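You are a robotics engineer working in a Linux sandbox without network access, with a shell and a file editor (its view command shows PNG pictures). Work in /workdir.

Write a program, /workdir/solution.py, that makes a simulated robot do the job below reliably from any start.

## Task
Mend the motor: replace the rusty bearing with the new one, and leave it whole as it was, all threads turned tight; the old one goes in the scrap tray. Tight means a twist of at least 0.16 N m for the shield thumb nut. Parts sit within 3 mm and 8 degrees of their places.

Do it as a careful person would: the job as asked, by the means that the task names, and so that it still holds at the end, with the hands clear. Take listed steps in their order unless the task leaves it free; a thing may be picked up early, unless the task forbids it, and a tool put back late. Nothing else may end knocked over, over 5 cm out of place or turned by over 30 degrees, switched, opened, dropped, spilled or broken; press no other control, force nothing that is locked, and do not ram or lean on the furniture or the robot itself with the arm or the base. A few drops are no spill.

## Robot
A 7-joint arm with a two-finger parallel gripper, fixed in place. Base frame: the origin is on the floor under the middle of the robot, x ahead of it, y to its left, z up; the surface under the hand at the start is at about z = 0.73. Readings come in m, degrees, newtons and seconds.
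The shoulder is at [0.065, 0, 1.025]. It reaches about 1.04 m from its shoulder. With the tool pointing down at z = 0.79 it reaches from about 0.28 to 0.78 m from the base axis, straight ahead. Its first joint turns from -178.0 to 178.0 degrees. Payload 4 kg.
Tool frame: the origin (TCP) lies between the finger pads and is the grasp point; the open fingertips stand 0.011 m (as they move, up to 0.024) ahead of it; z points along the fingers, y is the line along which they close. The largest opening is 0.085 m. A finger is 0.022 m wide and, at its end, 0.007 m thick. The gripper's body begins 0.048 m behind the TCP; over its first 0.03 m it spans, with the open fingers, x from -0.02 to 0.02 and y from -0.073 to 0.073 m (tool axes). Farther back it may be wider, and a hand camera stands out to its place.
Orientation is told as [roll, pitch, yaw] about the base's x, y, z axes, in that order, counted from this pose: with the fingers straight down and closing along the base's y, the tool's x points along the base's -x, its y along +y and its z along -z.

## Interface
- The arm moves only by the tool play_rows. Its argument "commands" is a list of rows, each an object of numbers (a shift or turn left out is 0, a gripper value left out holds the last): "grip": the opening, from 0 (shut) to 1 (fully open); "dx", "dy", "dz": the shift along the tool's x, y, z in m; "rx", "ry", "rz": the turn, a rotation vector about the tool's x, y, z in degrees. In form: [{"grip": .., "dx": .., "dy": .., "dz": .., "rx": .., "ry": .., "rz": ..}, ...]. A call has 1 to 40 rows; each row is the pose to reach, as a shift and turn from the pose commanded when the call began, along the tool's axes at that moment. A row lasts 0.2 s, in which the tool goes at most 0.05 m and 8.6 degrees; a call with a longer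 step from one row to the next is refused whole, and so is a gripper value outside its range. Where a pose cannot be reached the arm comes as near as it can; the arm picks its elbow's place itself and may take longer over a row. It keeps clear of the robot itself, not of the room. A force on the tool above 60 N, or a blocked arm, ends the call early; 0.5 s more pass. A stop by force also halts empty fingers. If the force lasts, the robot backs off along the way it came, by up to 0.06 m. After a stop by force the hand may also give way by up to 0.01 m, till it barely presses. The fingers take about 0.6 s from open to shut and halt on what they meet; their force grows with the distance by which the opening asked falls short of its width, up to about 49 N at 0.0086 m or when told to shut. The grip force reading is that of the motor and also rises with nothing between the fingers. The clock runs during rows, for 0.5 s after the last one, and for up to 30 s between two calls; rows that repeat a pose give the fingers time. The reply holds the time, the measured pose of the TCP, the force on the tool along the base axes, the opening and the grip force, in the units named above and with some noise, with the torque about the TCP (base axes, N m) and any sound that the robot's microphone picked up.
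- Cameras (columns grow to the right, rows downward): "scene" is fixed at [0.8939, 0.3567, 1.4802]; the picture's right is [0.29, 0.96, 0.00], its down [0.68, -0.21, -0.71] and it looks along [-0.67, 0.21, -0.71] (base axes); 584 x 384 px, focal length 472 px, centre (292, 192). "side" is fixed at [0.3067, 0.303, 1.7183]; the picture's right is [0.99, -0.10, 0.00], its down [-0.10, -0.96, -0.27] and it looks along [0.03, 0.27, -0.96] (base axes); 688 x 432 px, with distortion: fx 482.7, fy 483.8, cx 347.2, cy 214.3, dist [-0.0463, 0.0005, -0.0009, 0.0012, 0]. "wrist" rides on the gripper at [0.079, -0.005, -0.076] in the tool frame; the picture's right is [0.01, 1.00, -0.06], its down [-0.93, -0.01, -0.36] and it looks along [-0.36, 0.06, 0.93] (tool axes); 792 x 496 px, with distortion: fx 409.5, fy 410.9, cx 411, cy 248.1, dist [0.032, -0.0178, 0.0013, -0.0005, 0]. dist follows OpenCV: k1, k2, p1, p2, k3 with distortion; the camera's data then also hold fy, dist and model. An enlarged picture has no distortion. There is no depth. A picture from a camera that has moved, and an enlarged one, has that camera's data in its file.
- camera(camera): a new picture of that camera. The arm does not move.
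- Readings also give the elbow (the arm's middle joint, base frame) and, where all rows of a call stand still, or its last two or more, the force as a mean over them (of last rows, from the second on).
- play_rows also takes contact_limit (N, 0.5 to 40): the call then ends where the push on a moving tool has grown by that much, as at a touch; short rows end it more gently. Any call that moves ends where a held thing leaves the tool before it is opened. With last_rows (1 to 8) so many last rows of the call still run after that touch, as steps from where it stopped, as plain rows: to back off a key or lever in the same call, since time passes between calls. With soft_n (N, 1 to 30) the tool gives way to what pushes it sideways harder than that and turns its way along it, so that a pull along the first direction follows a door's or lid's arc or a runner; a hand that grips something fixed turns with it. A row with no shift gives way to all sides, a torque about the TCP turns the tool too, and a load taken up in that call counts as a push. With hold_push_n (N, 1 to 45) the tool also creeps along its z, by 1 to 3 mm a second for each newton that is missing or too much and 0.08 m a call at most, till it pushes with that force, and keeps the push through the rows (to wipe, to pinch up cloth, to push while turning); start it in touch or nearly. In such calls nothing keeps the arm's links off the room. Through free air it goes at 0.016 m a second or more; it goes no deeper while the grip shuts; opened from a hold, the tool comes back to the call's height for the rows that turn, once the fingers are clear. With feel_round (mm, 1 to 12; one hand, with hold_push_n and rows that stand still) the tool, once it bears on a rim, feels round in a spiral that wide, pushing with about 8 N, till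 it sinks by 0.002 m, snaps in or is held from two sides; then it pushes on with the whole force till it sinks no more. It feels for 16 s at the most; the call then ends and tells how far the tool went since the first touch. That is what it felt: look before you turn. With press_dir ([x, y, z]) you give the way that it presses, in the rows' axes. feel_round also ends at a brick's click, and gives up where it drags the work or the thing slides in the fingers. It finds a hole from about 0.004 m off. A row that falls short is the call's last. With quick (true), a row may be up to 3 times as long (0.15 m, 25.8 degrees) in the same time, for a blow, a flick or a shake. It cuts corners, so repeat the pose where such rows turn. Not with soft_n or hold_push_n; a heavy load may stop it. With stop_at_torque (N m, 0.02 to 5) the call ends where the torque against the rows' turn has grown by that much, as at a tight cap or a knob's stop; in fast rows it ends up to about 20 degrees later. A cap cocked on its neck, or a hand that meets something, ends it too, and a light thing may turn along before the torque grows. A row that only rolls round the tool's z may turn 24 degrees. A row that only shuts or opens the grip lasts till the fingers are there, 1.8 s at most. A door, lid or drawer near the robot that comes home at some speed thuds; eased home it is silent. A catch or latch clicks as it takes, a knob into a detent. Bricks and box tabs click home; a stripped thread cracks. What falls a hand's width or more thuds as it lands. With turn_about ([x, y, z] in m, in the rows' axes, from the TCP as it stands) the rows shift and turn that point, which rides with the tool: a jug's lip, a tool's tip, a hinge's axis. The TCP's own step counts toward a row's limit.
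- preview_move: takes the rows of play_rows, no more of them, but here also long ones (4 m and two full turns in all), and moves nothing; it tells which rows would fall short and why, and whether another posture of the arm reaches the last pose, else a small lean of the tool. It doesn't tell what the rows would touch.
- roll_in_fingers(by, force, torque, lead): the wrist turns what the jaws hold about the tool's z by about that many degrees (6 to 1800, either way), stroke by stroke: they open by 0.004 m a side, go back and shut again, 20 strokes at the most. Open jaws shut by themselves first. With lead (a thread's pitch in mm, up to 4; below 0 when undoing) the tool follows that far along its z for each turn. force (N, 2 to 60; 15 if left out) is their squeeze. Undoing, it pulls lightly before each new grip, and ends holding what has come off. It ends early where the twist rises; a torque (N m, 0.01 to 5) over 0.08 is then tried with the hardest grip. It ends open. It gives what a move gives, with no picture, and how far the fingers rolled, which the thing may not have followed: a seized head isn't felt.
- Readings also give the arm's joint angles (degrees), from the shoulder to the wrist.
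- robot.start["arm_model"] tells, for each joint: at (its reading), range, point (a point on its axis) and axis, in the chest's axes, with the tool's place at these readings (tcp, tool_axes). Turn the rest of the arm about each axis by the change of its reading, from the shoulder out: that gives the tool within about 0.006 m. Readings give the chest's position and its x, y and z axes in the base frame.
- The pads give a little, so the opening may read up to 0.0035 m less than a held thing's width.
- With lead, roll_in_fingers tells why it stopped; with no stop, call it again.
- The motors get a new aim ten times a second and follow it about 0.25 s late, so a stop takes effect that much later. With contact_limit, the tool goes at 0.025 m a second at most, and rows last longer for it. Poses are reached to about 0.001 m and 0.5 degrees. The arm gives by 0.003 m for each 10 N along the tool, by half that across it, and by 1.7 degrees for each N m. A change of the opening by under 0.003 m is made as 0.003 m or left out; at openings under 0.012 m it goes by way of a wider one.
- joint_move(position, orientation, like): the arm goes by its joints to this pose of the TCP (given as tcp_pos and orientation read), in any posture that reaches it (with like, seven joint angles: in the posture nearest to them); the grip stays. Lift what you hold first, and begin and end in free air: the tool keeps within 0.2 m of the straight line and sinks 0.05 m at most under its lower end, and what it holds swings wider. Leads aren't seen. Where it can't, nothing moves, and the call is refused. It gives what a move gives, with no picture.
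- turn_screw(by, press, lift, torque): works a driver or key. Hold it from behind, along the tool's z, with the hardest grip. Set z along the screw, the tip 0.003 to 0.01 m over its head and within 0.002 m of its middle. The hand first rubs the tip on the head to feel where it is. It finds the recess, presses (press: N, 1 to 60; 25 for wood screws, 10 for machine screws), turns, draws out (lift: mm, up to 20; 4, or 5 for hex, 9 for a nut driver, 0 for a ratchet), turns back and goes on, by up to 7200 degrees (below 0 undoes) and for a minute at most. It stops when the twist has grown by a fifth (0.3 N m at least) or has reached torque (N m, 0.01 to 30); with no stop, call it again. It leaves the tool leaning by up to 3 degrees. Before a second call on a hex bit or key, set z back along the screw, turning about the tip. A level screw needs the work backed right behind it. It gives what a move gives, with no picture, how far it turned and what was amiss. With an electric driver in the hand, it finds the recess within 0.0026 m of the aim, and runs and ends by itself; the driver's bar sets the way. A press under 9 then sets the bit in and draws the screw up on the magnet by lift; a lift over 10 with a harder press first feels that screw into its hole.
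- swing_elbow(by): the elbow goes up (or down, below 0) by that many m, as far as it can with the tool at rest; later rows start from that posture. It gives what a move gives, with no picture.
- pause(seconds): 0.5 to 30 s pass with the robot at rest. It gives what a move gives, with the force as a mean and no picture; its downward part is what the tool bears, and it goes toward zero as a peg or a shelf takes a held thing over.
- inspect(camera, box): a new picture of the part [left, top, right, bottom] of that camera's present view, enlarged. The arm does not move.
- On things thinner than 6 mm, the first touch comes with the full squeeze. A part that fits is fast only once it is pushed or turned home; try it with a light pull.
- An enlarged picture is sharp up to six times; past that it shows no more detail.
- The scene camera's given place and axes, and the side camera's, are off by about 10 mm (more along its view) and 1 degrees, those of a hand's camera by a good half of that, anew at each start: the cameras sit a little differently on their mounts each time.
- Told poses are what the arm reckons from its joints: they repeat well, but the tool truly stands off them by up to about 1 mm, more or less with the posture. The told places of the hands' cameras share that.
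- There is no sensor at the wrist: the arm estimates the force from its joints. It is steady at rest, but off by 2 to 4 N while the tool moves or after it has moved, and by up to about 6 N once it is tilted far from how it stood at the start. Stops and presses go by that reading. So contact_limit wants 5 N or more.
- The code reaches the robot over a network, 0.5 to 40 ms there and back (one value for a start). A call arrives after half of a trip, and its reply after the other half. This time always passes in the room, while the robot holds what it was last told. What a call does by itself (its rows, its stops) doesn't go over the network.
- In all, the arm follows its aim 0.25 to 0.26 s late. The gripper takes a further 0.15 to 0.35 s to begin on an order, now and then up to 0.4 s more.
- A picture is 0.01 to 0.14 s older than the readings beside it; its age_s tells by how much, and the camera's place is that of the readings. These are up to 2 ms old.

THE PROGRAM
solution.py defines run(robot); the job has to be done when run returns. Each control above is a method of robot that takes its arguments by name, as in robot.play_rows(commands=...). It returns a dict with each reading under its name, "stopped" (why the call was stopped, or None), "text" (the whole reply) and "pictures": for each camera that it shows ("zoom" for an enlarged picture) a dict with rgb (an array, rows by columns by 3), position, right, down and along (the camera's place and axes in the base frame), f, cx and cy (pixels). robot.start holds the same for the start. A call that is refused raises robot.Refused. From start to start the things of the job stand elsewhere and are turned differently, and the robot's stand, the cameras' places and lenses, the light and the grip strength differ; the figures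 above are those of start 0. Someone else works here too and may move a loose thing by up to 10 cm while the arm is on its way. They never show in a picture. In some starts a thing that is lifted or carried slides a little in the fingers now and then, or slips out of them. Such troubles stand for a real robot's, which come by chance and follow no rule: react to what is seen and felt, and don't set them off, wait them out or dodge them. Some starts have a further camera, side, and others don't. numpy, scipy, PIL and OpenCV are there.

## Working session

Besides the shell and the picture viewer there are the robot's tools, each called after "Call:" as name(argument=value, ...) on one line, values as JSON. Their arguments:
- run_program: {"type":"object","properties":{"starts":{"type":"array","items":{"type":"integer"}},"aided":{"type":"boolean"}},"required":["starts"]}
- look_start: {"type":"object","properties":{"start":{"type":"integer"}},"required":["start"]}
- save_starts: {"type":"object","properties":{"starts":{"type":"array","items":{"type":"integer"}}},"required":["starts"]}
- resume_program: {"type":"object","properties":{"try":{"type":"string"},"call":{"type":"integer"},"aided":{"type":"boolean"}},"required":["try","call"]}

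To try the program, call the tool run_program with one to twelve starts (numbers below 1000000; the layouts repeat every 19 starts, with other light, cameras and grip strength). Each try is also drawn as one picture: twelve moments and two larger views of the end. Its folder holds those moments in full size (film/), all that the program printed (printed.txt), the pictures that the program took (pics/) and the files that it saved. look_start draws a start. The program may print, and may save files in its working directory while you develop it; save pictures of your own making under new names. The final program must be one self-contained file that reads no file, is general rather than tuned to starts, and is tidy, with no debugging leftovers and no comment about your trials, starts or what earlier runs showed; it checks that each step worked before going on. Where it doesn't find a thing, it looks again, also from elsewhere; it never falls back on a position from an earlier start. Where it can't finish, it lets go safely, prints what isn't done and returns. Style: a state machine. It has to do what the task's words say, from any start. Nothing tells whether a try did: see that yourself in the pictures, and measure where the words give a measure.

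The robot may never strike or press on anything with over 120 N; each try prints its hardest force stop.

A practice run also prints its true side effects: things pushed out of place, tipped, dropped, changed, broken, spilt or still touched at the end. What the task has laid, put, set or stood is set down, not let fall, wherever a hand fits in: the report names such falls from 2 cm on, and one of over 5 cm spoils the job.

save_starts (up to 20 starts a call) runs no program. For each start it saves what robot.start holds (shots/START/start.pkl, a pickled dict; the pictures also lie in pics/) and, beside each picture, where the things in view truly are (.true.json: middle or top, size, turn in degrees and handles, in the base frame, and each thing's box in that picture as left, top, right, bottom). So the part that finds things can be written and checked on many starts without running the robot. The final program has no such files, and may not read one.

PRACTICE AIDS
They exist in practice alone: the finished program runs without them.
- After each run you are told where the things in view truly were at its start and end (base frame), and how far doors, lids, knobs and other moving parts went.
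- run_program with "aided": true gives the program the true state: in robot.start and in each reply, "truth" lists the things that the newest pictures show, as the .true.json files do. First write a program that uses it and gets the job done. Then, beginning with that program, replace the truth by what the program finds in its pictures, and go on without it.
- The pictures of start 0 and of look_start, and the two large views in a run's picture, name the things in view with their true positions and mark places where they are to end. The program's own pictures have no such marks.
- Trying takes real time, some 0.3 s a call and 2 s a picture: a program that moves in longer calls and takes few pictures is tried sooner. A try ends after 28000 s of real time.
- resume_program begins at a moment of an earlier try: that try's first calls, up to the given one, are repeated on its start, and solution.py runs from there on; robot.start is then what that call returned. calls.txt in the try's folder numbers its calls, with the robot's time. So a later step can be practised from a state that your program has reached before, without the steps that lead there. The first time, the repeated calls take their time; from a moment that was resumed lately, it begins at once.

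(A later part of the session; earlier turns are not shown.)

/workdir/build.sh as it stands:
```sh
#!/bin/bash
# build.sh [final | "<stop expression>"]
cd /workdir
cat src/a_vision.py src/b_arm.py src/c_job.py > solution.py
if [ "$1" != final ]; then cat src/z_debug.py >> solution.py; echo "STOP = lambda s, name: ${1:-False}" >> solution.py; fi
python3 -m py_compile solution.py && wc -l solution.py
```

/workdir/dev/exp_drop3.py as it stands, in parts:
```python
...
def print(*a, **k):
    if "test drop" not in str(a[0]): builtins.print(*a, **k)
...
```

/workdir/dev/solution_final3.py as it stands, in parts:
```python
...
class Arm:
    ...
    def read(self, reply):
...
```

Call:
resume_program(try="063_start344", call=241)

```text
start 344: the program ran to its end; ended at 1499 s after 638 calls; force stops 0; side effects: none; picture: runs/065_start344/film.png
truly, at the start (base frame, m): new bearing middle [0.584, 0.349, 0.745], turned -8.0 degrees; motor end shield middle [0.451, 0.468, 0.807], turned -8.0 degrees; motor fan middle [0.452, 0.475, 0.833], turned -8.0 degrees; shield thumb nut middle [0.511, 0.46, 0.81], turned -8.0 degrees; shaft cap middle [0.451, 0.468, 0.863], turned -8.0 degrees; motor scrap top [0.699, 0.332, 0.744], turned -8.0 degrees
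truly, at the end (base frame, m): new bearing middle [0.451, 0.468, 0.806], turned -5.0 degrees; motor end shield middle [0.451, 0.468, 0.807], turned 171.0 degrees; motor fan middle [0.452, 0.474, 0.833], turned -8.0 degrees; shield thumb nut middle [0.391, 0.477, 0.81], turned -75.0 degrees; shield thumb nut middle [0.511, 0.459, 0.81], turned -147.0 degrees; shaft cap middle [0.451, 0.468, 0.863], turned 26.0 degrees; rusty bearing middle [0.701, 0.332, 0.749], turned 85.0 degrees; motor scrap top [0.7, 0.333, 0.744], turned -8.0 degrees; fan motor middle [0.451, 0.468, 0.803], turned -9.0 degrees; motor job board middle [0.45, 0.459, 0.734], turned -8.0 degrees; motor leaflet middle [0.425, 0.763, 0.861], turned -13.0 degrees; scrap tray middle [0.7, 0.333, 0.751], turned -8.0 degrees
FETCH, shield: stopped in row 4: the held thing left the tool; the commanded pose is now the measured one
MOUNT, cap: it has slid in the fingers
The motor is mended.
```

```bash
cd /workdir && ./build.sh final && awk 'length>110' solution.py; rm -rf dev/src_final3; cp -r src dev/src_final3; cp solution.py dev/solution_final3.py; grep -n "open(\|pickle\|truth\|workdir\|start [0-9]\|TODO\|debug" solution.py; python3 -m pyflakes solution.py 2>/dev/null; python3 - <<'E'
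import ast,re
s=open('/workdir/solution.py').read(); t=ast.parse(s)
names=[n.name for n in ast.walk(t) if isinstance(n,(ast.FunctionDef,ast.ClassDef))]
for n in t.body:
    if isinstance(n,ast.Assign): names+=[x.id for x in ast.walk(n.targets[0]) if isinstance(x,ast.Name)]
    if isinstance(n,(ast.Import,ast.ImportFrom)): names+=[a.asname or a.name for a in n.names]
print('used once:',[n for n in names if len(re.findall(r'\b'+n+r'\b',s))<2 and 'State.'+n.upper() not in s])
E
sed -n 1,32p solution.py; sed -n '/^SHIELD = /,/^SHAFT = /p' solution.py
```

```text
1721 solution.py
used once: []
"""Replaces the rusty bearing of a fan motor with the new one.

The job is a state machine (class Repair). Parts are found by fitting their outlines to the
wrist camera's pictures; heights and seats are confirmed by touch.
"""
import math
from collections import Counter
from contextlib import suppress
from dataclasses import dataclass, replace
from enum import Enum, auto
from operator import itemgetter

import cv2
import numpy as np
from scipy import fft, ndimage, optimize
from scipy.spatial.transform import Rotation

MM = 0.001
UP = np.array([0.0, 0.0, 1.0])


# ---------------------------------------------------------------- geometry

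def spin(degrees):
    """Rotation matrix about z."""
    return Rotation.from_euler("z", degrees, degrees=True).as_matrix()


def turn(vector):
    """Rotation matrix of a rotation vector in radians."""
    return Rotation.from_rotvec(vector).as_matrix()

SHIELD = Shape(joined(ring(47.1, 5.1), repeated(SLOT, 12, 15), repeated(EAR, 2)),
               joined(ring(21.4, 20), ring(9.5, 20)),
               period=180, radius=71, height=20, seat=56, perch=56, waist=43, tips=7.5, straddle=23)
POCKET = ring(17.4, 20)  # the bearing's seat in a shield that lies on its hub
UPTURNED = replace(SHIELD, face=joined(ring(47.1, 20), moved(repeated(EAR, 2), [0, 0, 14.9]), POCKET))
BEARING = Shape(joined(*(ring(r, 10) for r in (15.5, 12.95, 8.45, 5.9))), NOTHING,
                period=0, radius=16, height=10, seat=60, perch=121, waist=32, tips=1.2, straddle=19.3)

MOTOR_HEIGHT, MOTOR_RADIUS, SHAFT_TOP, BLADES_Z, STUD_TOP, STUD_X = 130, 95, 124, 92, 75, 60
EAR_WIDTH = 20.7
PLATE = repeated(chain((79.9, -61.75, 5), (79.9, 61.75, 5), (-79.9, 61.75, 5), gap=6), 2)
HOUSING = joined(ring(47, 56), ring(43.2, 56), repeated(ring(6.1, 56, STUD_X), 2))
STUDS = repeated(ring(2.1, STUD_TOP, STUD_X), 2)
SHAFT = ring(4.5, SHAFT_TOP)
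```

Call:
run_program(starts=[360,361,362,363,364,365,366,367,368,369,370,371])

```text
start 360: the program ran to its end; ended at 1349 s after 817 calls; force stops 0; side effects: none; picture: runs/066_start360/film.png
truly, at the start (base frame, m): new bearing middle [0.286, -0.502, 0.739], turned -97.0 degrees; motor end shield middle [0.398, -0.359, 0.796], turned -97.0 degrees; motor fan middle [0.404, -0.36, 0.82], turned -97.0 degrees; shield thumb nut middle [0.392, -0.414, 0.798], turned -97.0 degrees; shaft cap middle [0.398, -0.359, 0.848], turned -97.0 degrees; motor scrap top [0.272, -0.622, 0.738], turned -97.0 degrees; scrap tray middle [0.272, -0.622, 0.745], turned -97.0 degrees; fan motor middle [0.398, -0.359, 0.792], turned -97.0 degrees
truly, at the end (base frame, m): new bearing middle [0.398, -0.359, 0.795], turned -97.0 degrees; motor end shield middle [0.399, -0.359, 0.796], turned -97.0 degrees; motor fan middle [0.404, -0.36, 0.82], turned -97.0 degrees; shield thumb nut middle [0.405, -0.304, 0.798], turned -86.0 degrees; shield thumb nut middle [0.391, -0.415, 0.798], turned -99.0 degrees; shaft cap middle [0.398, -0.359, 0.848], turned -58.0 degrees; rusty bearing middle [0.271, -0.626, 0.743], turned -7.0 degrees; motor scrap top [0.272, -0.623, 0.738], turned -97.0 degrees; fan motor middle [0.398, -0.359, 0.792], turned -97.0 degrees; motor job board middle [0.389, -0.358, 0.729], turned -97.0 degrees; motor leaflet middle [0.696, -0.443, 0.856], turned -102.0 degrees; scrap tray middle [0.272, -0.623, 0.745], turned -97.0 degrees
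The motor is mended.

start 361: the program ran to its end; ended at 1293 s after 773 calls; force stops 0; side effects: none; picture: runs/066_start361/film.png
truly, at the start (base frame, m): new bearing middle [0.418, 0.512, 0.747], turned 9.0 degrees; motor end shield middle [0.254, 0.585, 0.806], turned 9.0 degrees; motor fan middle [0.253, 0.592, 0.831], turned 9.0 degrees; shield thumb nut middle [0.197, 0.576, 0.81], turned 120.0 degrees; shaft cap middle [0.254, 0.585, 0.859], turned 9.0 degrees; motor scrap top [0.533, 0.531, 0.746], turned 9.0 degrees; fan motor middle [0.254, 0.585, 0.802], turned 9.0 degrees; motor job board middle [0.256, 0.576, 0.736], turned 9.0 degrees
truly, at the end (base frame, m): new bearing middle [0.255, 0.582, 0.805], turned 14.0 degrees; motor end shield middle [0.255, 0.582, 0.806], turned 9.0 degrees; motor fan middle [0.254, 0.588, 0.831], turned 9.0 degrees; shield thumb nut middle [0.198, 0.573, 0.808], turned -166.0 degrees; shaft cap middle [0.255, 0.582, 0.859], turned 38.0 degrees; rusty bearing middle [0.536, 0.53, 0.751], turned 100.0 degrees; motor scrap top [0.533, 0.531, 0.746], turned 9.0 degrees; fan motor middle [0.255, 0.582, 0.802], turned 9.0 degrees; motor job board middle [0.256, 0.576, 0.736], turned 9.0 degrees; scrap tray middle [0.533, 0.531, 0.753], turned 9.0 degrees; motor leaflet middle [0.227, 0.923, 0.863], turned -2.0 degrees
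The motor is mended.

start 362: the program ran to its end; ended at 1123 s after 627 calls; force stops 0; side effects: none; picture: runs/066_start362/film.png
truly, at the start (base frame, m): new bearing middle [0.235, 0.486, 0.745], turned 57.0 degrees; motor end shield middle [0.083, 0.636, 0.819], turned 15.0 degrees; motor fan middle [0.082, 0.643, 0.846], turned 15.0 degrees; shield thumb nut middle [0.143, 0.652, 0.822], turned 15.0 degrees; shaft cap middle [0.083, 0.636, 0.876], turned 15.0 degrees; motor scrap top [0.368, 0.616, 0.755], turned 15.0 degrees; fan motor middle [0.083, 0.636, 0.815], turned 15.0 degrees; motor job board middle [0.086, 0.627, 0.746], turned 15.0 degrees; scrap tray middle [0.368, 0.616, 0.762], turned 15.0 degrees
truly, at the end (base frame, m): new bearing middle [0.082, 0.638, 0.818], turned 149.0 degrees; motor end shield middle [0.082, 0.638, 0.819], turned 15.0 degrees; motor fan middle [-0.071, 0.505, 0.774], turned 15.0 degrees; shield thumb nut middle [0.023, 0.622, 0.822], turned -151.0 degrees; shield thumb nut middle [0.211, 0.55, 0.76], turned 88.0 degrees; shaft cap middle [0.222, 0.617, 0.759], turned -127.0 degrees; rusty bearing middle [0.369, 0.619, 0.76], turned 110.0 degrees; motor scrap top [0.367, 0.617, 0.755], turned 15.0 degrees; fan motor middle [0.082, 0.638, 0.815], turned 15.0 degrees; motor job board middle [0.085, 0.628, 0.746], turned 15.0 degrees; scrap tray middle [0.367, 0.617, 0.762], turned 15.0 degrees; motor leaflet middle [0.111, 0.932, 0.873], turned 21.0 degrees
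FETCH, second nut: stopped in row 4: the held thing left the tool; the commanded pose is now the measured one
TURN_UP, second nut: the move left the arm's reach
TURN_UP, second nut: the move left the arm's reach
TURN_UP, second nut: the move left the arm's reach
TURN_UP, second nut: the move left the arm's reach
TURN_UP, second nut: the move left the arm's reach
TURN_UP, second nut: the move left the arm's reach
Not done: the second nut is not in place; the fan is not in place; the cap is not in place

start 363: the program ran to its end; ended at 1278 s after 753 calls; force stops 0; side effects: none; picture: runs/066_start363/film.png
truly, at the start (base frame, m): new bearing middle [0.584, 0.349, 0.745], turned -8.0 degrees; motor end shield middle [0.451, 0.468, 0.807], turned -8.0 degrees; motor fan middle [0.452, 0.475, 0.833], turned -8.0 degrees; shield thumb nut middle [0.511, 0.46, 0.81], turned -8.0 degrees; shaft cap middle [0.451, 0.468, 0.863], turned -8.0 degrees; motor scrap top [0.699, 0.332, 0.744], turned -8.0 degrees; scrap tray middle [0.699, 0.332, 0.751], turned -8.0 degrees
truly, at the end (base frame, m): new bearing middle [0.452, 0.468, 0.806], turned -8.0 degrees; motor end shield middle [0.452, 0.468, 0.807], turned -9.0 degrees; motor fan middle [0.453, 0.475, 0.833], turned -8.0 degrees; shield thumb nut middle [0.392, 0.477, 0.81], turned -77.0 degrees; shield thumb nut middle [0.512, 0.459, 0.81], turned -165.0 degrees; shaft cap middle [0.452, 0.468, 0.863], turned 22.0 degrees; rusty bearing middle [0.702, 0.333, 0.749], turned 82.0 degrees; motor scrap top [0.7, 0.333, 0.744], turned -8.0 degrees; fan motor middle [0.452, 0.468, 0.803], turned -9.0 degrees; motor job board middle [0.45, 0.459, 0.734], turned -8.0 degrees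; motor leaflet middle [0.425, 0.763, 0.861], turned -13.0 degrees; scrap tray middle [0.7, 0.333, 0.751], turned -8.0 degrees
The motor is mended.

start 364: the program ran to its end; ended at 1258 s after 746 calls; force stops 0; side effects: none; picture: runs/066_start364/film.png
truly, at the start (base frame, m): new bearing middle [0.532, 0.345, 0.755], turned -3.0 degrees; motor end shield middle [0.378, 0.449, 0.818], turned -3.0 degrees; motor fan middle [0.378, 0.456, 0.845], turned -3.0 degrees; shaft cap middle [0.378, 0.449, 0.876], turned -3.0 degrees; motor scrap top [0.657, 0.346, 0.754], turned -177.0 degrees; fan motor middle [0.378, 0.449, 0.814], turned -3.0 degrees; motor job board middle [0.377, 0.439, 0.744], turned -3.0 degrees
truly, at the end (base frame, m): new bearing middle [0.377, 0.449, 0.817], turned -3.0 degrees; motor end shield middle [0.378, 0.449, 0.818], turned -3.0 degrees; motor fan middle [0.377, 0.455, 0.845], turned -3.0 degrees; shield thumb nut middle [0.315, 0.452, 0.821], turned 142.0 degrees; shaft cap middle [0.377, 0.449, 0.876], turned 39.0 degrees; rusty bearing middle [0.658, 0.346, 0.759], turned 93.0 degrees; motor scrap top [0.657, 0.346, 0.754], turned -177.0 degrees; fan motor middle [0.377, 0.449, 0.814], turned -3.0 degrees; motor job board middle [0.377, 0.439, 0.744], turned -3.0 degrees; motor leaflet middle [0.364, 0.716, 0.871], turned -1.0 degrees; scrap tray middle [0.657, 0.346, 0.761], turned -177.0 degrees
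The motor is mended.

start 365: the program ran to its end; ended at 1149 s after 715 calls; force stops 0; side effects: none; picture: runs/066_start365/film.png
truly, at the start (base frame, m): new bearing middle [0.455, 0.326, 0.751], turned -3.0 degrees; motor end shield middle [0.303, 0.433, 0.814], turned -3.0 degrees; motor fan middle [0.303, 0.44, 0.841], turned -3.0 degrees; shield thumb nut middle [0.364, 0.43, 0.818], turned 11.0 degrees; shaft cap middle [0.303, 0.433, 0.871], turned -3.0 degrees; motor scrap top [0.585, 0.325, 0.75], turned -167.0 degrees; fan motor middle [0.303, 0.433, 0.81], turned -3.0 degrees; motor job board middle [0.302, 0.423, 0.741], turned -3.0 degrees; motor leaflet middle [0.32, 0.752, 0.868], turned -3.0 degrees
truly, at the end (base frame, m): new bearing middle [0.303, 0.433, 0.813], turned -3.0 degrees; motor end shield middle [0.303, 0.434, 0.814], turned -3.0 degrees; motor fan middle [0.303, 0.44, 0.841], turned -3.0 degrees; shield thumb nut middle [0.241, 0.436, 0.817], turned -127.0 degrees; shield thumb nut middle [0.364, 0.43, 0.817], turned -96.0 degrees; shaft cap middle [0.302, 0.433, 0.871], turned 24.0 degrees; rusty bearing middle [0.586, 0.326, 0.756], turned 103.0 degrees; motor scrap top [0.586, 0.326, 0.75], turned -167.0 degrees; fan motor middle [0.302, 0.433, 0.81], turned -3.0 degrees; motor job board middle [0.302, 0.423, 0.741], turned -3.0 degrees; motor leaflet middle [0.32, 0.752, 0.868], turned -3.0 degrees; scrap tray middle [0.586, 0.326, 0.758], turned -167.0 degrees
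The motor is mended.

start 366: the program ran to its end; ended at 1260 s after 775 calls; force stops 1, the hardest at 60 N; side effects: none; picture: runs/066_start366/film.png
truly, at the start (base frame, m): new bearing middle [0.352, 0.492, 0.749], turned 12.0 degrees; motor end shield middle [0.178, 0.554, 0.809], turned 12.0 degrees; motor fan middle [0.176, 0.56, 0.835], turned 12.0 degrees; shield thumb nut middle [0.235, 0.566, 0.814], turned 176.0 degrees; shaft cap middle [0.178, 0.554, 0.864], turned 12.0 degrees; motor scrap top [0.486, 0.514, 0.748], turned 4.0 degrees; fan motor middle [0.178, 0.554, 0.805], turned 12.0 degrees; motor job board middle [0.18, 0.544, 0.739], turned 12.0 degrees
truly, at the end (base frame, m): new bearing middle [0.178, 0.554, 0.808], turned 12.0 degrees; motor end shield middle [0.178, 0.554, 0.809], turned 12.0 degrees; motor fan middle [0.177, 0.56, 0.835], turned 12.0 degrees; shield thumb nut middle [0.12, 0.541, 0.812], turned 3.0 degrees; shield thumb nut middle [0.236, 0.566, 0.812], turned 179.0 degrees; shaft cap middle [0.178, 0.554, 0.864], turned 38.0 degrees; rusty bearing middle [0.487, 0.514, 0.753], turned 93.0 degrees; motor scrap top [0.486, 0.514, 0.748], turned 4.0 degrees; fan motor middle [0.178, 0.554, 0.805], turned 12.0 degrees; motor job board middle [0.18, 0.544, 0.739], turned 12.0 degrees; motor leaflet middle [0.21, 0.912, 0.866], turned 5.0 degrees; scrap tray middle [0.486, 0.514, 0.755], turned 4.0 degrees
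The motor is mended.

start 367: the program ran to its end; ended at 1300 s after 725 calls; force stops 0; side effects: none; picture: runs/066_start367/film.png
truly, at the start (base frame, m): new bearing middle [0.525, 0.511, 0.748], turned 5.0 degrees; motor end shield middle [0.361, 0.596, 0.81], turned 5.0 degrees; motor fan middle [0.36, 0.603, 0.837], turned 5.0 degrees; shield thumb nut middle [0.421, 0.601, 0.814], turned -15.0 degrees; shaft cap middle [0.361, 0.596, 0.867], turned 5.0 degrees; motor scrap top [0.657, 0.526, 0.748], turned -69.0 degrees; fan motor middle [0.361, 0.596, 0.806], turned 5.0 degrees; motor job board middle [0.361, 0.587, 0.737], turned 5.0 degrees
truly, at the end (base frame, m): new bearing middle [0.361, 0.596, 0.809], turned 24.0 degrees; motor end shield middle [0.361, 0.596, 0.81], turned 4.0 degrees; motor fan middle [0.36, 0.603, 0.837], turned 4.0 degrees; shield thumb nut middle [0.3, 0.592, 0.813], turned 123.0 degrees; shield thumb nut middle [0.421, 0.601, 0.813], turned -111.0 degrees; shaft cap middle [0.36, 0.596, 0.867], turned 6.0 degrees; rusty bearing middle [0.655, 0.526, 0.753], turned 22.0 degrees; motor scrap top [0.657, 0.526, 0.748], turned -69.0 degrees; fan motor middle [0.36, 0.596, 0.806], turned 4.0 degrees; motor job board middle [0.362, 0.587, 0.737], turned 5.0 degrees; motor leaflet middle [0.267, 0.883, 0.864], turned 12.0 degrees; scrap tray middle [0.657, 0.526, 0.755], turned -69.0 degrees
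The motor is mended.

start 368: the program ran to its end; ended at 1279 s after 771 calls; force stops 0; side effects: none; picture: runs/066_start368/film.png
truly, at the start (base frame, m): new bearing middle [0.532, 0.406, 0.753], turned 5.0 degrees; motor end shield middle [0.367, 0.487, 0.812], turned 5.0 degrees; motor fan middle [0.367, 0.494, 0.837], turned 5.0 degrees; shield thumb nut middle [0.309, 0.483, 0.815], turned 5.0 degrees; shaft cap middle [0.367, 0.487, 0.866], turned 5.0 degrees; motor scrap top [0.652, 0.403, 0.752], turned -177.0 degrees; blue shirt middle [-0.128, 0.632, 0.784], its own corners (two of the hem, then the upper outer ends) [[-0.035, 0.647, 0.744], [-0.137, 0.612, 0.742], [-0.058, 0.767, 0.752], [-0.054, 0.578, 0.742]], the middle of its top edge [-0.24, 0.655, 0.745], 12% lying open; washing basket middle [-0.138, 0.653, 0.78], turned 95.0 degrees; fan motor middle [0.367, 0.487, 0.808], turned 5.0 degrees
truly, at the end (base frame, m): new bearing middle [0.368, 0.489, 0.811], turned 4.0 degrees; motor end shield middle [0.368, 0.489, 0.812], turned 5.0 degrees; motor fan middle [0.367, 0.495, 0.837], turned 5.0 degrees; shield thumb nut middle [0.309, 0.484, 0.815], turned 129.0 degrees; shaft cap middle [0.367, 0.489, 0.866], turned 51.0 degrees; rusty bearing middle [0.654, 0.404, 0.757], turned 93.0 degrees; motor scrap top [0.652, 0.404, 0.752], turned -177.0 degrees; fan motor middle [0.367, 0.489, 0.808], turned 5.0 degrees; motor job board middle [0.368, 0.479, 0.742], turned 5.0 degrees; motor leaflet middle [0.407, 0.765, 0.869], turned 1.0 degrees; scrap tray middle [0.652, 0.404, 0.76], turned -177.0 degrees
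The motor is mended.

start 369: the program ran to its end; ended at 1297 s after 792 calls; force stops 0; side effects: none; picture: runs/066_start369/film.png
truly, at the start (base frame, m): new bearing middle [0.431, 0.47, 0.748], turned 13.0 degrees; motor end shield middle [0.264, 0.528, 0.806], turned 13.0 degrees; motor fan middle [0.263, 0.534, 0.831], turned 13.0 degrees; shield thumb nut middle [0.209, 0.515, 0.809], turned 13.0 degrees; shield thumb nut middle [0.32, 0.541, 0.809], turned 13.0 degrees; shaft cap middle [0.264, 0.528, 0.86], turned 13.0 degrees; motor scrap top [0.545, 0.497, 0.747], turned 13.0 degrees; fan motor middle [0.264, 0.528, 0.802], turned 13.0 degrees; motor job board middle [0.267, 0.519, 0.738], turned 13.0 degrees; blue shirt middle [-0.246, 0.597, 0.779], its own corners (two of the hem, then the upper outer ends) [[-0.157, 0.626, 0.739], [-0.252, 0.576, 0.737], [-0.197, 0.74, 0.748], [-0.165, 0.554, 0.737]], the middle of its top edge [-0.361, 0.603, 0.74], 12% lying open; motor leaflet middle [0.136, 0.803, 0.865], turned 6.0 degrees; washing basket middle [-0.259, 0.617, 0.773], turned 103.0 degrees
truly, at the end (base frame, m): new bearing middle [0.265, 0.527, 0.805], turned 13.0 degrees; motor end shield middle [0.265, 0.527, 0.806], turned 13.0 degrees; motor fan middle [0.263, 0.533, 0.831], turned 13.0 degrees; shield thumb nut middle [0.209, 0.514, 0.809], turned -119.0 degrees; shield thumb nut middle [0.32, 0.54, 0.809], turned -136.0 degrees; shaft cap middle [0.264, 0.527, 0.86], turned 128.0 degrees; rusty bearing middle [0.546, 0.497, 0.752], turned 103.0 degrees; motor scrap top [0.545, 0.497, 0.747], turned 13.0 degrees; fan motor middle [0.264, 0.527, 0.802], turned 13.0 degrees; motor job board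 middle [0.267, 0.518, 0.738], turned 13.0 degrees; motor leaflet middle [0.136, 0.803, 0.865], turned 6.0 degrees; scrap tray middle [0.545, 0.497, 0.754], turned 13.0 degrees
FETCH, second nut: it is not in the fingers
The motor is mended.

start 370: the program ran to its end; ended at 1236 s after 719 calls; force stops 0; side effects: none; picture: runs/066_start370/film.png
truly, at the start (base frame, m): new bearing middle [0.376, 0.551, 0.742], turned 4.0 degrees; motor end shield middle [0.213, 0.633, 0.807], turned 4.0 degrees; motor fan middle [0.212, 0.64, 0.835], turned 4.0 degrees; shield thumb nut middle [0.277, 0.638, 0.81], turned 4.0 degrees; shaft cap middle [0.213, 0.633, 0.867], turned 4.0 degrees; motor scrap top [0.509, 0.567, 0.74], turned 102.0 degrees
truly, at the end (base frame, m): new bearing middle [0.213, 0.634, 0.806], turned 4.0 degrees; motor end shield middle [0.213, 0.634, 0.807], turned 4.0 degrees; motor fan middle [0.212, 0.641, 0.835], turned 4.0 degrees; shield thumb nut middle [0.149, 0.629, 0.81], turned 158.0 degrees; shield thumb nut middle [0.277, 0.639, 0.81], turned 144.0 degrees; shaft cap middle [0.213, 0.634, 0.867], turned -129.0 degrees; rusty bearing middle [0.51, 0.567, 0.746], turned 9.0 degrees; motor scrap top [0.509, 0.567, 0.74], turned 102.0 degrees; fan motor middle [0.213, 0.634, 0.803], turned 4.0 degrees; motor job board middle [0.213, 0.624, 0.731], turned 4.0 degrees; motor leaflet middle [0.242, 0.973, 0.857], turned 5.0 degrees; scrap tray middle [0.509, 0.567, 0.747], turned 102.0 degrees
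The motor is mended.

start 371: the program ran to its end; ended at 1287 s after 792 calls; force stops 0; side effects: none; picture: runs/066_start371/film.png
truly, at the start (base frame, m): new bearing middle [0.191, -0.61, 0.753], turned -105.0 degrees; motor end shield middle [0.321, -0.492, 0.812], turned -105.0 degrees; motor fan middle [0.327, -0.493, 0.837], turned -105.0 degrees; shield thumb nut middle [0.307, -0.547, 0.816], turned -153.0 degrees; shaft cap middle [0.321, -0.492, 0.866], turned -105.0 degrees; motor scrap top [0.162, -0.722, 0.752], turned -105.0 degrees; fan motor middle [0.321, -0.492, 0.808], turned -105.0 degrees; motor job board middle [0.312, -0.489, 0.743], turned -105.0 degrees; motor leaflet middle [0.62, -0.541, 0.87], turned -113.0 degrees
truly, at the end (base frame, m): new bearing middle [0.321, -0.492, 0.811], turned -105.0 degrees; motor end shield middle [0.321, -0.492, 0.812], turned -105.0 degrees; motor fan middle [0.327, -0.494, 0.837], turned -105.0 degrees; shield thumb nut middle [0.336, -0.436, 0.815], turned -79.0 degrees; shield thumb nut middle [0.306, -0.547, 0.815], turned -115.0 degrees; shaft cap middle [0.321, -0.492, 0.866], turned -63.0 degrees; rusty bearing middle [0.162, -0.724, 0.757], turned -30.0 degrees; motor scrap top [0.162, -0.722, 0.752], turned -105.0 degrees; fan motor middle [0.321, -0.492, 0.808], turned -105.0 degrees; motor job board middle [0.312, -0.489, 0.743], turned -105.0 degrees; motor leaflet middle [0.62, -0.541, 0.87], turned -113.0 degrees; scrap tray middle [0.162, -0.722, 0.759], turned -105.0 degrees
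The motor is mended.
```

```bash
cd /workdir && cmp solution.py dev/solution_final3.py && tail -62 runs/066_start362/calls.txt | awk '{printf "%s:%s:%s ",$1,$2,substr($4,1,5)}'; echo; ls runs/066_start362/pics | grep png | sort -n | tail -5
```

```text
566:1002.7:play_ 567:1004.6:play_ 568:1005.8:play_ 569:1006.9:play_ 570:1009.4:play_ 571:1010.9:joint 572:1011.9:pause 573:1011.9:camer 574:1013.0:play_ 575:1017.8:play_ 576:1018.9:pause 577:1018.9:camer 578:1018.9:inspe 579:1021.1:play_ 580:1023.6:play_ 581:1024.9:play_ 582:1026.0:pause 583:1026.0:camer 584:1026.0:inspe 585:1027.4:play_ 586:1028.1:play_ 587:1029.5:play_ 588:1030.2:play_ 589:1031.3:play_ 590:1032.1:joint 591:1032.8:play_ 592:1033.8:play_ 593:1034.8:pause 594:1034.8:camer 595:1036.2:play_ 596:1041.2:play_ 597:1042.2:pause 598:1042.2:camer 599:1042.3:inspe 600:1045.2:play_ 601:1047.7:play_ 602:1048.4:play_ 603:1051.1:play_ 604:1052.2:play_ 605:1054.0:play_ 606:1061.0:play_ 607:1064.4:play_ 608:1068.7:play_ 609:1069.4:play_ 610:1075.5:play_ 611:1076.2:play_ 612:1082.2:play_ 613:1082.9:play_ 614:1088.8:play_ 615:1089.5:play_ 616:1095.5:play_ 617:1096.2:play_ 618:1102.1:play_ 619:1102.8:play_ 620:1105.3:play_ 621:1108.3:swing 622:1109.8:joint 623:1111.4:play_ 624:1118.5:play_ 625:1119.8:play_ 626:1120.7:play_ 627:1122.5:play_ 
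637_wrist.png
638_zoom.png
648_wrist.png
652_wrist.png
653_zoom.png
```

View /workdir/runs/066_start362/film.png

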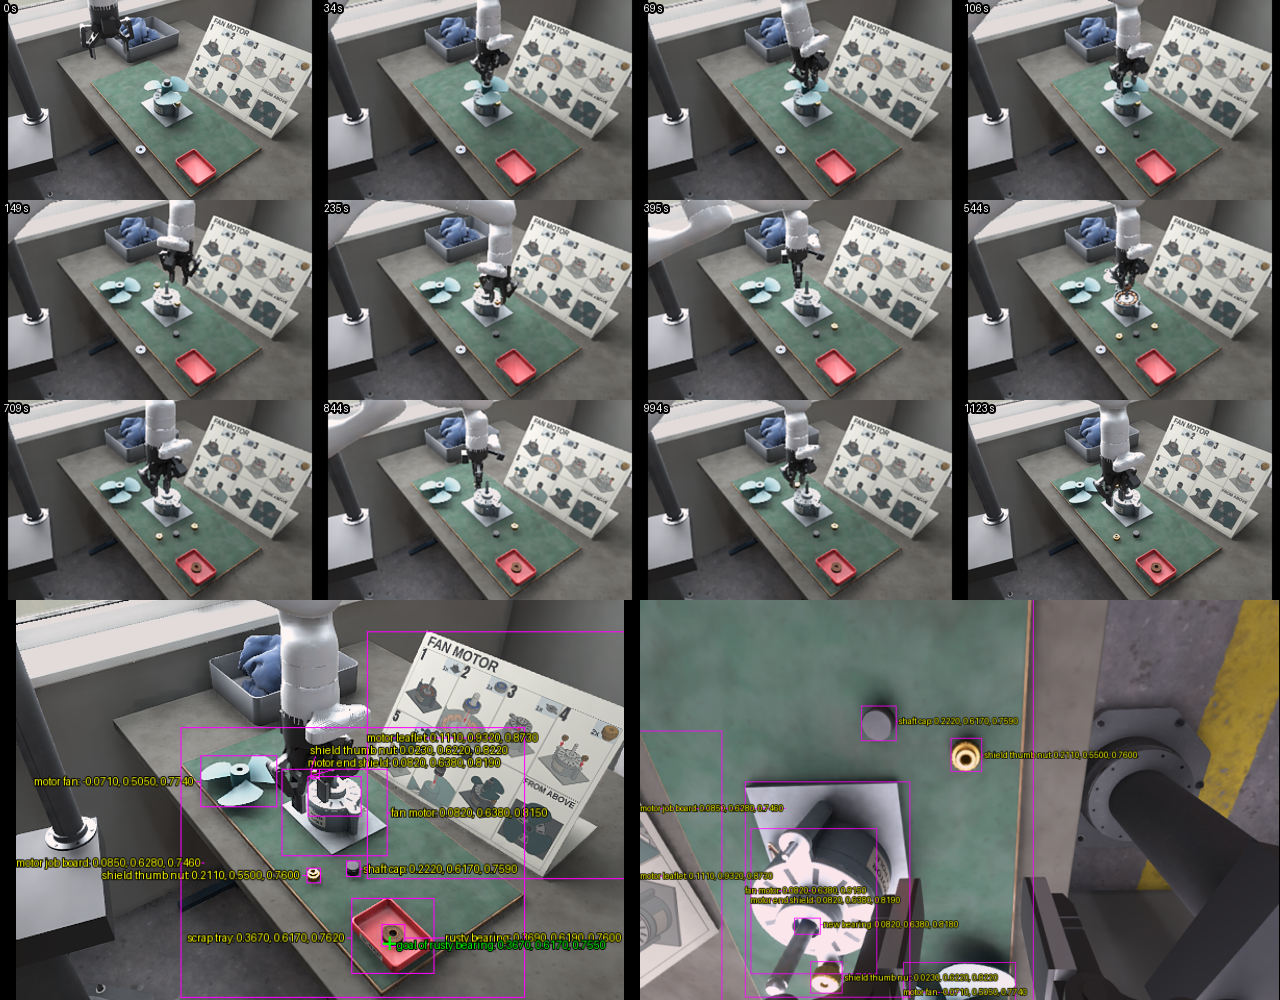

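```bash
cd /workdir && cmp solution.py dev/solution_final3.py && cat > solution.py <<'E'
def run(robot):
    print(robot.start["text"])
E
```

```text
(no output)
```

Call:
resume_program(try="066_start362", call=608)

```text
start 362: the program ran to its end; ended at 1069 s after 0 calls; force stops 0; side effects: motor nut1 is still touched; picture: runs/067_start362/film.png
truly, at the start (base frame, m): new bearing middle [0.235, 0.486, 0.745], turned 57.0 degrees; motor end shield middle [0.083, 0.636, 0.819], turned 15.0 degrees; motor fan middle [0.082, 0.643, 0.846], turned 15.0 degrees; shield thumb nut middle [0.143, 0.652, 0.822], turned 15.0 degrees; shaft cap middle [0.083, 0.636, 0.876], turned 15.0 degrees; motor scrap top [0.368, 0.616, 0.755], turned 15.0 degrees; fan motor middle [0.083, 0.636, 0.815], turned 15.0 degrees; motor job board middle [0.086, 0.627, 0.746], turned 15.0 degrees; scrap tray middle [0.368, 0.616, 0.762], turned 15.0 degrees
truly, at the end (base frame, m): new bearing middle [0.082, 0.638, 0.818], turned 149.0 degrees; motor end shield middle [0.082, 0.638, 0.819], turned 15.0 degrees; motor fan middle [-0.071, 0.505, 0.774], turned 15.0 degrees; shield thumb nut middle [0.023, 0.622, 0.822], turned -151.0 degrees; shield thumb nut middle [-0.102, 0.664, 0.923], turned 109.0 degrees; shaft cap middle [0.222, 0.617, 0.759], turned -127.0 degrees; rusty bearing middle [0.369, 0.619, 0.76], turned 110.0 degrees; motor scrap top [0.367, 0.617, 0.755], turned 15.0 degrees; fan motor middle [0.082, 0.638, 0.815], turned 15.0 degrees; motor job board middle [0.085, 0.628, 0.746], turned 15.0 degrees; blue shirt middle [-0.429, 0.689, 0.787], its own corners (two of the hem, then the upper outer ends) [[-0.341, 0.721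, 0.747], [-0.435, 0.668, 0.745], [-0.385, 0.834, 0.755], [-0.347, 0.649, 0.745]], the middle of its top edge [-0.545, 0.692, 0.748], 12% lying open; motor leaflet middle [0.111, 0.932, 0.873], turned 21.0 degrees; washing basket middle [-0.443, 0.709, 0.779], turned 105.0 degrees
t: 1068.7
tcp_pos: [-0.1175, 0.6548, 0.9335]
orientation: [-11.6, 54.7, -163.1]
contact_force: [-2.0, -1.3, -1.2]
wrist_torque: [0.24, -0.3, -0.07]
gripper_width: 0.022
grip_force: 51.7
joint angles: [108.2, 73.7, -64.3, 50.8, 109.2, 110.6, -124.4]
elbow: [-0.057, 0.3849, 1.1489]
out of reach, approached as far as the arm can: row 5 (row 5: the arm would meet the robot's body; short by 0.009 m and 3.0 degrees)
joints allow a turn about the tool's z of: [50.0, -30.0]
chest position: [0.0, -0.0, 1.0247]
chest axes: [[1.0, 0.0001, 0.0], [-0.0001, 1.0, 0.0], [0.0, 0.0, 1.0]]
```

```bash
cd /workdir && cp dev/solution_final3.py solution.py
```

```text
(no output)
```

```bash
cd /workdir && cmp solution.py dev/solution_final3.py && wc -l solution.py && grep -n "def \|^class " src/c_job.py
```

```text
1721 solution.py
19:class Place(Enum):
26:class State(Enum):
47:class Part:
60:    def colour_fits(self, view, pose):
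67:class Hold:
75:class Repair:
78:    def __init__(self, robot):
89:    def run(self):
106:    def find_motor(self):
120:    def calibrate(self):
162:    def survey(self):
195:    def choose(self):
212:    def take_off(self):
236:    def park(self):
252:    def discard(self):
262:    def fetch(self):
291:    def turn_up(self):
305:    def turn_over(self):
329:    def mount(self):
358:    def secure(self):
375:    def inspect(self):
386:    def align_fan(self):
398:    def recover(self):
419:    def give_up(self):
433:    def onward(self, usual):
442:    def mm(self):
447:    def floor(self):
451:    def seated(shape, twist=0.0):
454:    def seat(self, part):
458:    def fan_drift(self):
462:    def opening(self, shape):
465:    def strays(self):
468:    def lose(self, part):
473:    def make_room(self, part):
481:    def motor_shape(self):
490:    def obstacles(self, but):
515:    def hand_room(self, part, at, axes):
526:    def room_at(self, points):
531:    def spot_costs(self, part, axes):
548:    def cheapest(self, costs):
551:    def free_spot(self, part):
555:    def tipping_spot(self, part):
562:    def roomiest(self, part, ways):
564:        def merit(way):
577:    def grip_pose(self, part, heading, pitch):
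590:    def best_grip(self, part):
609:    def likely_places(self):
623:    def lookouts(self, last):
634:    def locate_motor(self):
650:    def locate_tray(self):
658:    def is_scrapped(self):
667:    def is_upturned(self):
680:    def taken(self, view, part):
688:    def spot_on_bench(self, view, part, place, radius, mistaken=()):
694:    def sightings(self, view, part, place, mistaken):
713:    def spot_fallen(self, view, part, place, radius, taken):
723:    def locate(self, part):
737:    def examine(self, part):
777:    def held_pose(self):
784:    def measure_hold(self):
805:    def clear_height(self):
810:    def travel(self, at, axes):
820:    def hover(self, place, height=0.0, turned=0.0):
826:    def grasp(self, part, heading, pitch):
840:    def grasp_ear(self):
855:    def is_gripped(self):
858:    def check_grip(self):
862:    def hand_for(self, pose, heading):
872:    def bring_over(self, pose, heading, gap):
882:    def set_down(self, pose, heading):
892:    def slide(self, z):
913:    def feel_for(self, part):
931:    def offsets():
939:    def strokes(self, count, way, firm=False):
952:    def reach_for_nut(self, nut, tips, heading):
961:    def unscrew(self, nut):
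981:    def screw_on(self, nut):
991:    def tighten(self, nut):
1003:    def resists(self, nut, by, force, torque):
1016:    def swing_back(self, nut, yaw):
1032:def run(robot):
```

```bash
cd /workdir && cat src/b_arm.py
```

```text
# ---------------------------------------------------------------- the arm

SHOULDER = np.array([0.06, 0.0, 1.025])
WRIST_REACH, HAND_LENGTH = 0.728, 0.31
ZERO_ORIENTATION = np.diag([-1.0, 1.0, -1.0])
FULL_OPENING = 0.085
TOUCH = 7.0  # N
LEEWAY = 0.014  # how far from the expected height a touch may come


class Setback(Exception):
    """A step did not work out."""


def azimuth(point):
    return math.degrees(math.atan2(point[1] - SHOULDER[1], point[0] - SHOULDER[0]))


def fingertip(width):
    """How far the fingertips stand ahead of the TCP at this opening."""
    return math.sqrt(0.055 ** 2 - (width / 2 - 0.0072) ** 2) - 0.031


def in_reach(at, direction=-UP):
    return np.linalg.norm(at - HAND_LENGTH * direction - SHOULDER, axis=-1) < WRIST_REACH


def heading_of(axes):
    return math.degrees(math.atan2(axes[1, 0], axes[0, 0]))


def fingers_down(heading, pitch=0.0):
    """Tool axes with the camera standing out toward the heading; a pitch swings the fingers that way."""
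    return spin(heading) @ np.diag([1.0, -1.0, -1.0]) @ turn([0, math.radians(pitch), 0])


def hand_axes(at, heading, pitch=0.0, standoff=0.0):
    """Tool axes that point down at a place, leaning outward as far as the arm's reach demands."""
    hinge = spin(azimuth(at)) @ [0, -1, 0]
    for lean in np.radians(range(60)):
        axes = turn(hinge * lean) @ fingers_down(heading, pitch)
        if in_reach(at - standoff * axes[:, 2], axes[:, 2]):
            return axes
    raise Setback("the place is out of reach")


class Arm:
    """The robot's moves in base axes. It keeps the pose last commanded, from which rows count."""

    def __init__(self, robot):
        self.robot = robot
        self.camera_error, self.snapped = np.zeros(6), False
        self.read(robot.start)
        self.lose_aim()

    def read(self, reply):
        self.at = np.array(reply["tcp_pos"])
        orientation = Rotation.from_euler("xyz", reply["orientation"], degrees=True)
        self.axes = orientation.as_matrix() @ ZERO_ORIENTATION
        self.force = np.array(reply["contact_force"])
        self.width, self.squeeze = reply["gripper_width"], reply["grip_force"]
        self.snapped |= "snap" in str(reply.get("heard"))
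        self.joints = reply["joint angles"]
        return reply["stopped"] or ""

    def lose_aim(self):
        """Lets the measured pose stand in for the commanded one till the next glide."""
        self.aim, self.aim_axes, self.aim_known = self.at, self.axes, False

    def play(self, steps, **options):
        """Plays steps of (position, axes, opening or None); True if a touch ended them."""
        rows = []
        for at, axes, width in steps:
            rotation = Rotation.from_matrix(self.aim_axes.T @ axes).as_rotvec(degrees=True)
            values = np.r_[(at - self.aim) @ self.aim_axes, rotation].round(6)
            rows.append(dict(zip(("dx", "dy", "dz", "rx", "ry", "rz"), values.tolist())))
            if width is not None:
                rows[-1]["grip"] = float(min(width / FULL_OPENING, 1))
        reply = self.robot.play_rows(commands=rows, **options)
        stopped = self.read(reply)
        if "as much as was asked" in stopped:
            way = at - self.aim
            self.aim = self.aim + way * ((self.at - self.aim) @ way) / (way @ way)
            self.aim_known = False
            return True
        if stopped or "out of reach" in reply["text"]:
            self.lose_aim()
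            raise Setback(stopped or "the move left the arm's reach")
        self.aim, self.aim_axes = at, axes
        return False

    def glide(self, at, axes, **options):
        """A straight move through free air, rolling the way that the last joint allows."""
        start, ends = self.aim, (self.aim_axes, axes)
        first, last = map(heading_of, ends)
        wound = self.joints[6] + wrap(first - azimuth(start) - self.joints[6])
        roll = wrap(last - azimuth(at)) - wound + wrap(azimuth(at) - azimuth(start))
        lean, final_lean = (Rotation.from_matrix(a @ fingers_down(heading_of(a)).T).as_rotvec() for a in ends)
        tipping = math.degrees(np.linalg.norm(final_lean - lean))
        count = math.ceil(max(np.linalg.norm(at - start) / 0.035, (abs(roll) + tipping) / 8, 1))
        steps = [(start + f * (at - start),
                  turn(lean + f * (final_lean - lean)) @ fingers_down(first + f * roll), None)
                 for f in np.arange(1, count + 1) / count]
        size = math.ceil(count / math.ceil(max(abs(roll) / 100 + tipping / 50, count / 40)))
        for begin in range(0, count, size):
            if self.play(steps[begin:begin + size], **options):
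                self.lose_aim()
                raise Setback("the hand met something")
            self.settle()

    def settle(self):
        """Raises an elbow that has swung aside, and makes the commanded pose exactly known."""
        if abs(self.joints[2]) > 30:
            self.read(self.robot.swing_elbow(by=0.3))
            self.aim_known = False
        if not self.aim_known:
            self.go_by_joints(self.aim_axes, self.joints)

    def go_by_joints(self, axes, like):
        """Takes these axes at the commanded place, in the posture nearest to like, if there is a way."""
        angles = Rotation.from_matrix(axes @ ZERO_ORIENTATION).as_euler("xyz", degrees=True)
        with suppress(self.robot.Refused):
            reply = self.robot.joint_move(position=self.aim.tolist(), orientation=angles.tolist(), like=like)
            if self.read(reply):
                self.lose_aim()
                raise Setback(reply["stopped"])
            self.aim_axes, self.aim_known = axes, True

    def make_ready(self, z, roll):
        """Opens the hand at that height, and rights an arm whose shoulder or wrist is bent backward."""
        self.grip(FULL_OPENING)
        self.get_clear(z)
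        self.shift((z - self.aim[2]) * UP)
        if min(self.joints[1], self.joints[5]) < 0:
            facing = azimuth(self.aim)
            self.go_by_joints(fingers_down(facing + roll), [facing, 20, 0, 85, 0, 75, roll])

    def shift(self, by, step=0.03, **options):
        count = int(np.clip(math.ceil(np.linalg.norm(by) / step), 1, 40))
        return self.play([(self.aim + by * i / count, self.aim_axes, None)
                          for i in range(1, count + 1)], **options)

    def twirl(self, steps):
        """Plays steps of (rise, clockwise turn in degrees, opening or None) about the vertical."""
        self.play([(self.aim + rise * UP, spin(-degrees) @ self.aim_axes, width)
                   for rise, degrees, width in steps])

    def feel(self, by, step=0.005):
        """A straight move that ends at a touch; True if it touched."""
        return self.shift(by, step, contact_limit=TOUCH)

    def touch_down(self, z):
        """Sinks till it touches, expecting that with the TCP at z; tells how much higher it did."""
        drop = self.aim[2] - z - 6 * MM
        if drop > 6 * MM:
            self.feel(-drop * UP)
        if not self.feel((z - LEEWAY - self.aim[2]) * UP, 2 * MM):
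            return -math.inf
        return self.at[2] - z

    def rise(self, z):
        """Goes straight up to z, leaning only where the reach has come to its end."""
        level = z
        while level > self.aim[2] and not in_reach(at_height(self.aim, level), self.aim_axes[:, 2]):
            level -= 5 * MM
        if level > self.aim[2] + MM:
            self.shift((level - self.aim[2]) * UP)
        if z > self.aim[2] + MM:
            top = at_height(self.aim, z)
            self.glide(top, hand_axes(top, heading_of(self.aim_axes)))

    def get_clear(self, z):
        """Rises to z after a mishap, by way of another posture where this one does not allow it."""
        try:
            self.rise(z)
        except Setback:
            self.aim = at_height(self.at, z + 0.05)
            self.aim_axes = hand_axes(self.aim, heading_of(self.axes))
            self.settle()
            self.lose_aim()

    def relax(self):
        """Takes back what the arm is pushing or pulling with."""
        with suppress(Setback):
            self.shift(self.at - self.aim, 0.01)

    def press(self, newtons):
        """Presses down that hard, or till something snaps home; tells how far it sank."""
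        idle, start = self.force, self.at[2]
        for _ in range(30):
            load = self.force - idle
            if load[2] > newtons or self.snapped:
                break
            with suppress(Setback):
                self.shift(np.r_[0.1 * MM * load[:2], -3.5 * MM], 2 * MM)
        self.relax()
        return start - self.at[2]

    def grip(self, width):
        self.play([(self.aim, self.aim_axes, width)])

    def view(self):
        """The wrist camera's picture, once the arm has come to rest."""
        self.read(self.robot.pause(seconds=0.5))
        return View(self.robot.camera(camera="wrist")["pictures"]["wrist"], self.camera_error)

    def close_up(self, view, edges, pose):
        """An enlarged picture of the part of the wrist camera's view that holds the outline."""
        pixels = view.project(pose.point(edges[:, :3]))
        low, high = pixels.min(0), pixels.max(0)
        extent = view.size * np.clip(((high - low + 40) / view.size).max(), 0.25, 1)
        if extent[0] > 0.75 * view.size[0]:
            return view
        corner = np.clip((low + high - extent) / 2, 0, view.size - extent)
        box = np.r_[corner, corner + extent].astype(int).tolist()
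        return View(self.robot.inspect(camera="wrist", box=box)["pictures"]["zoom"], self.camera_error)
```

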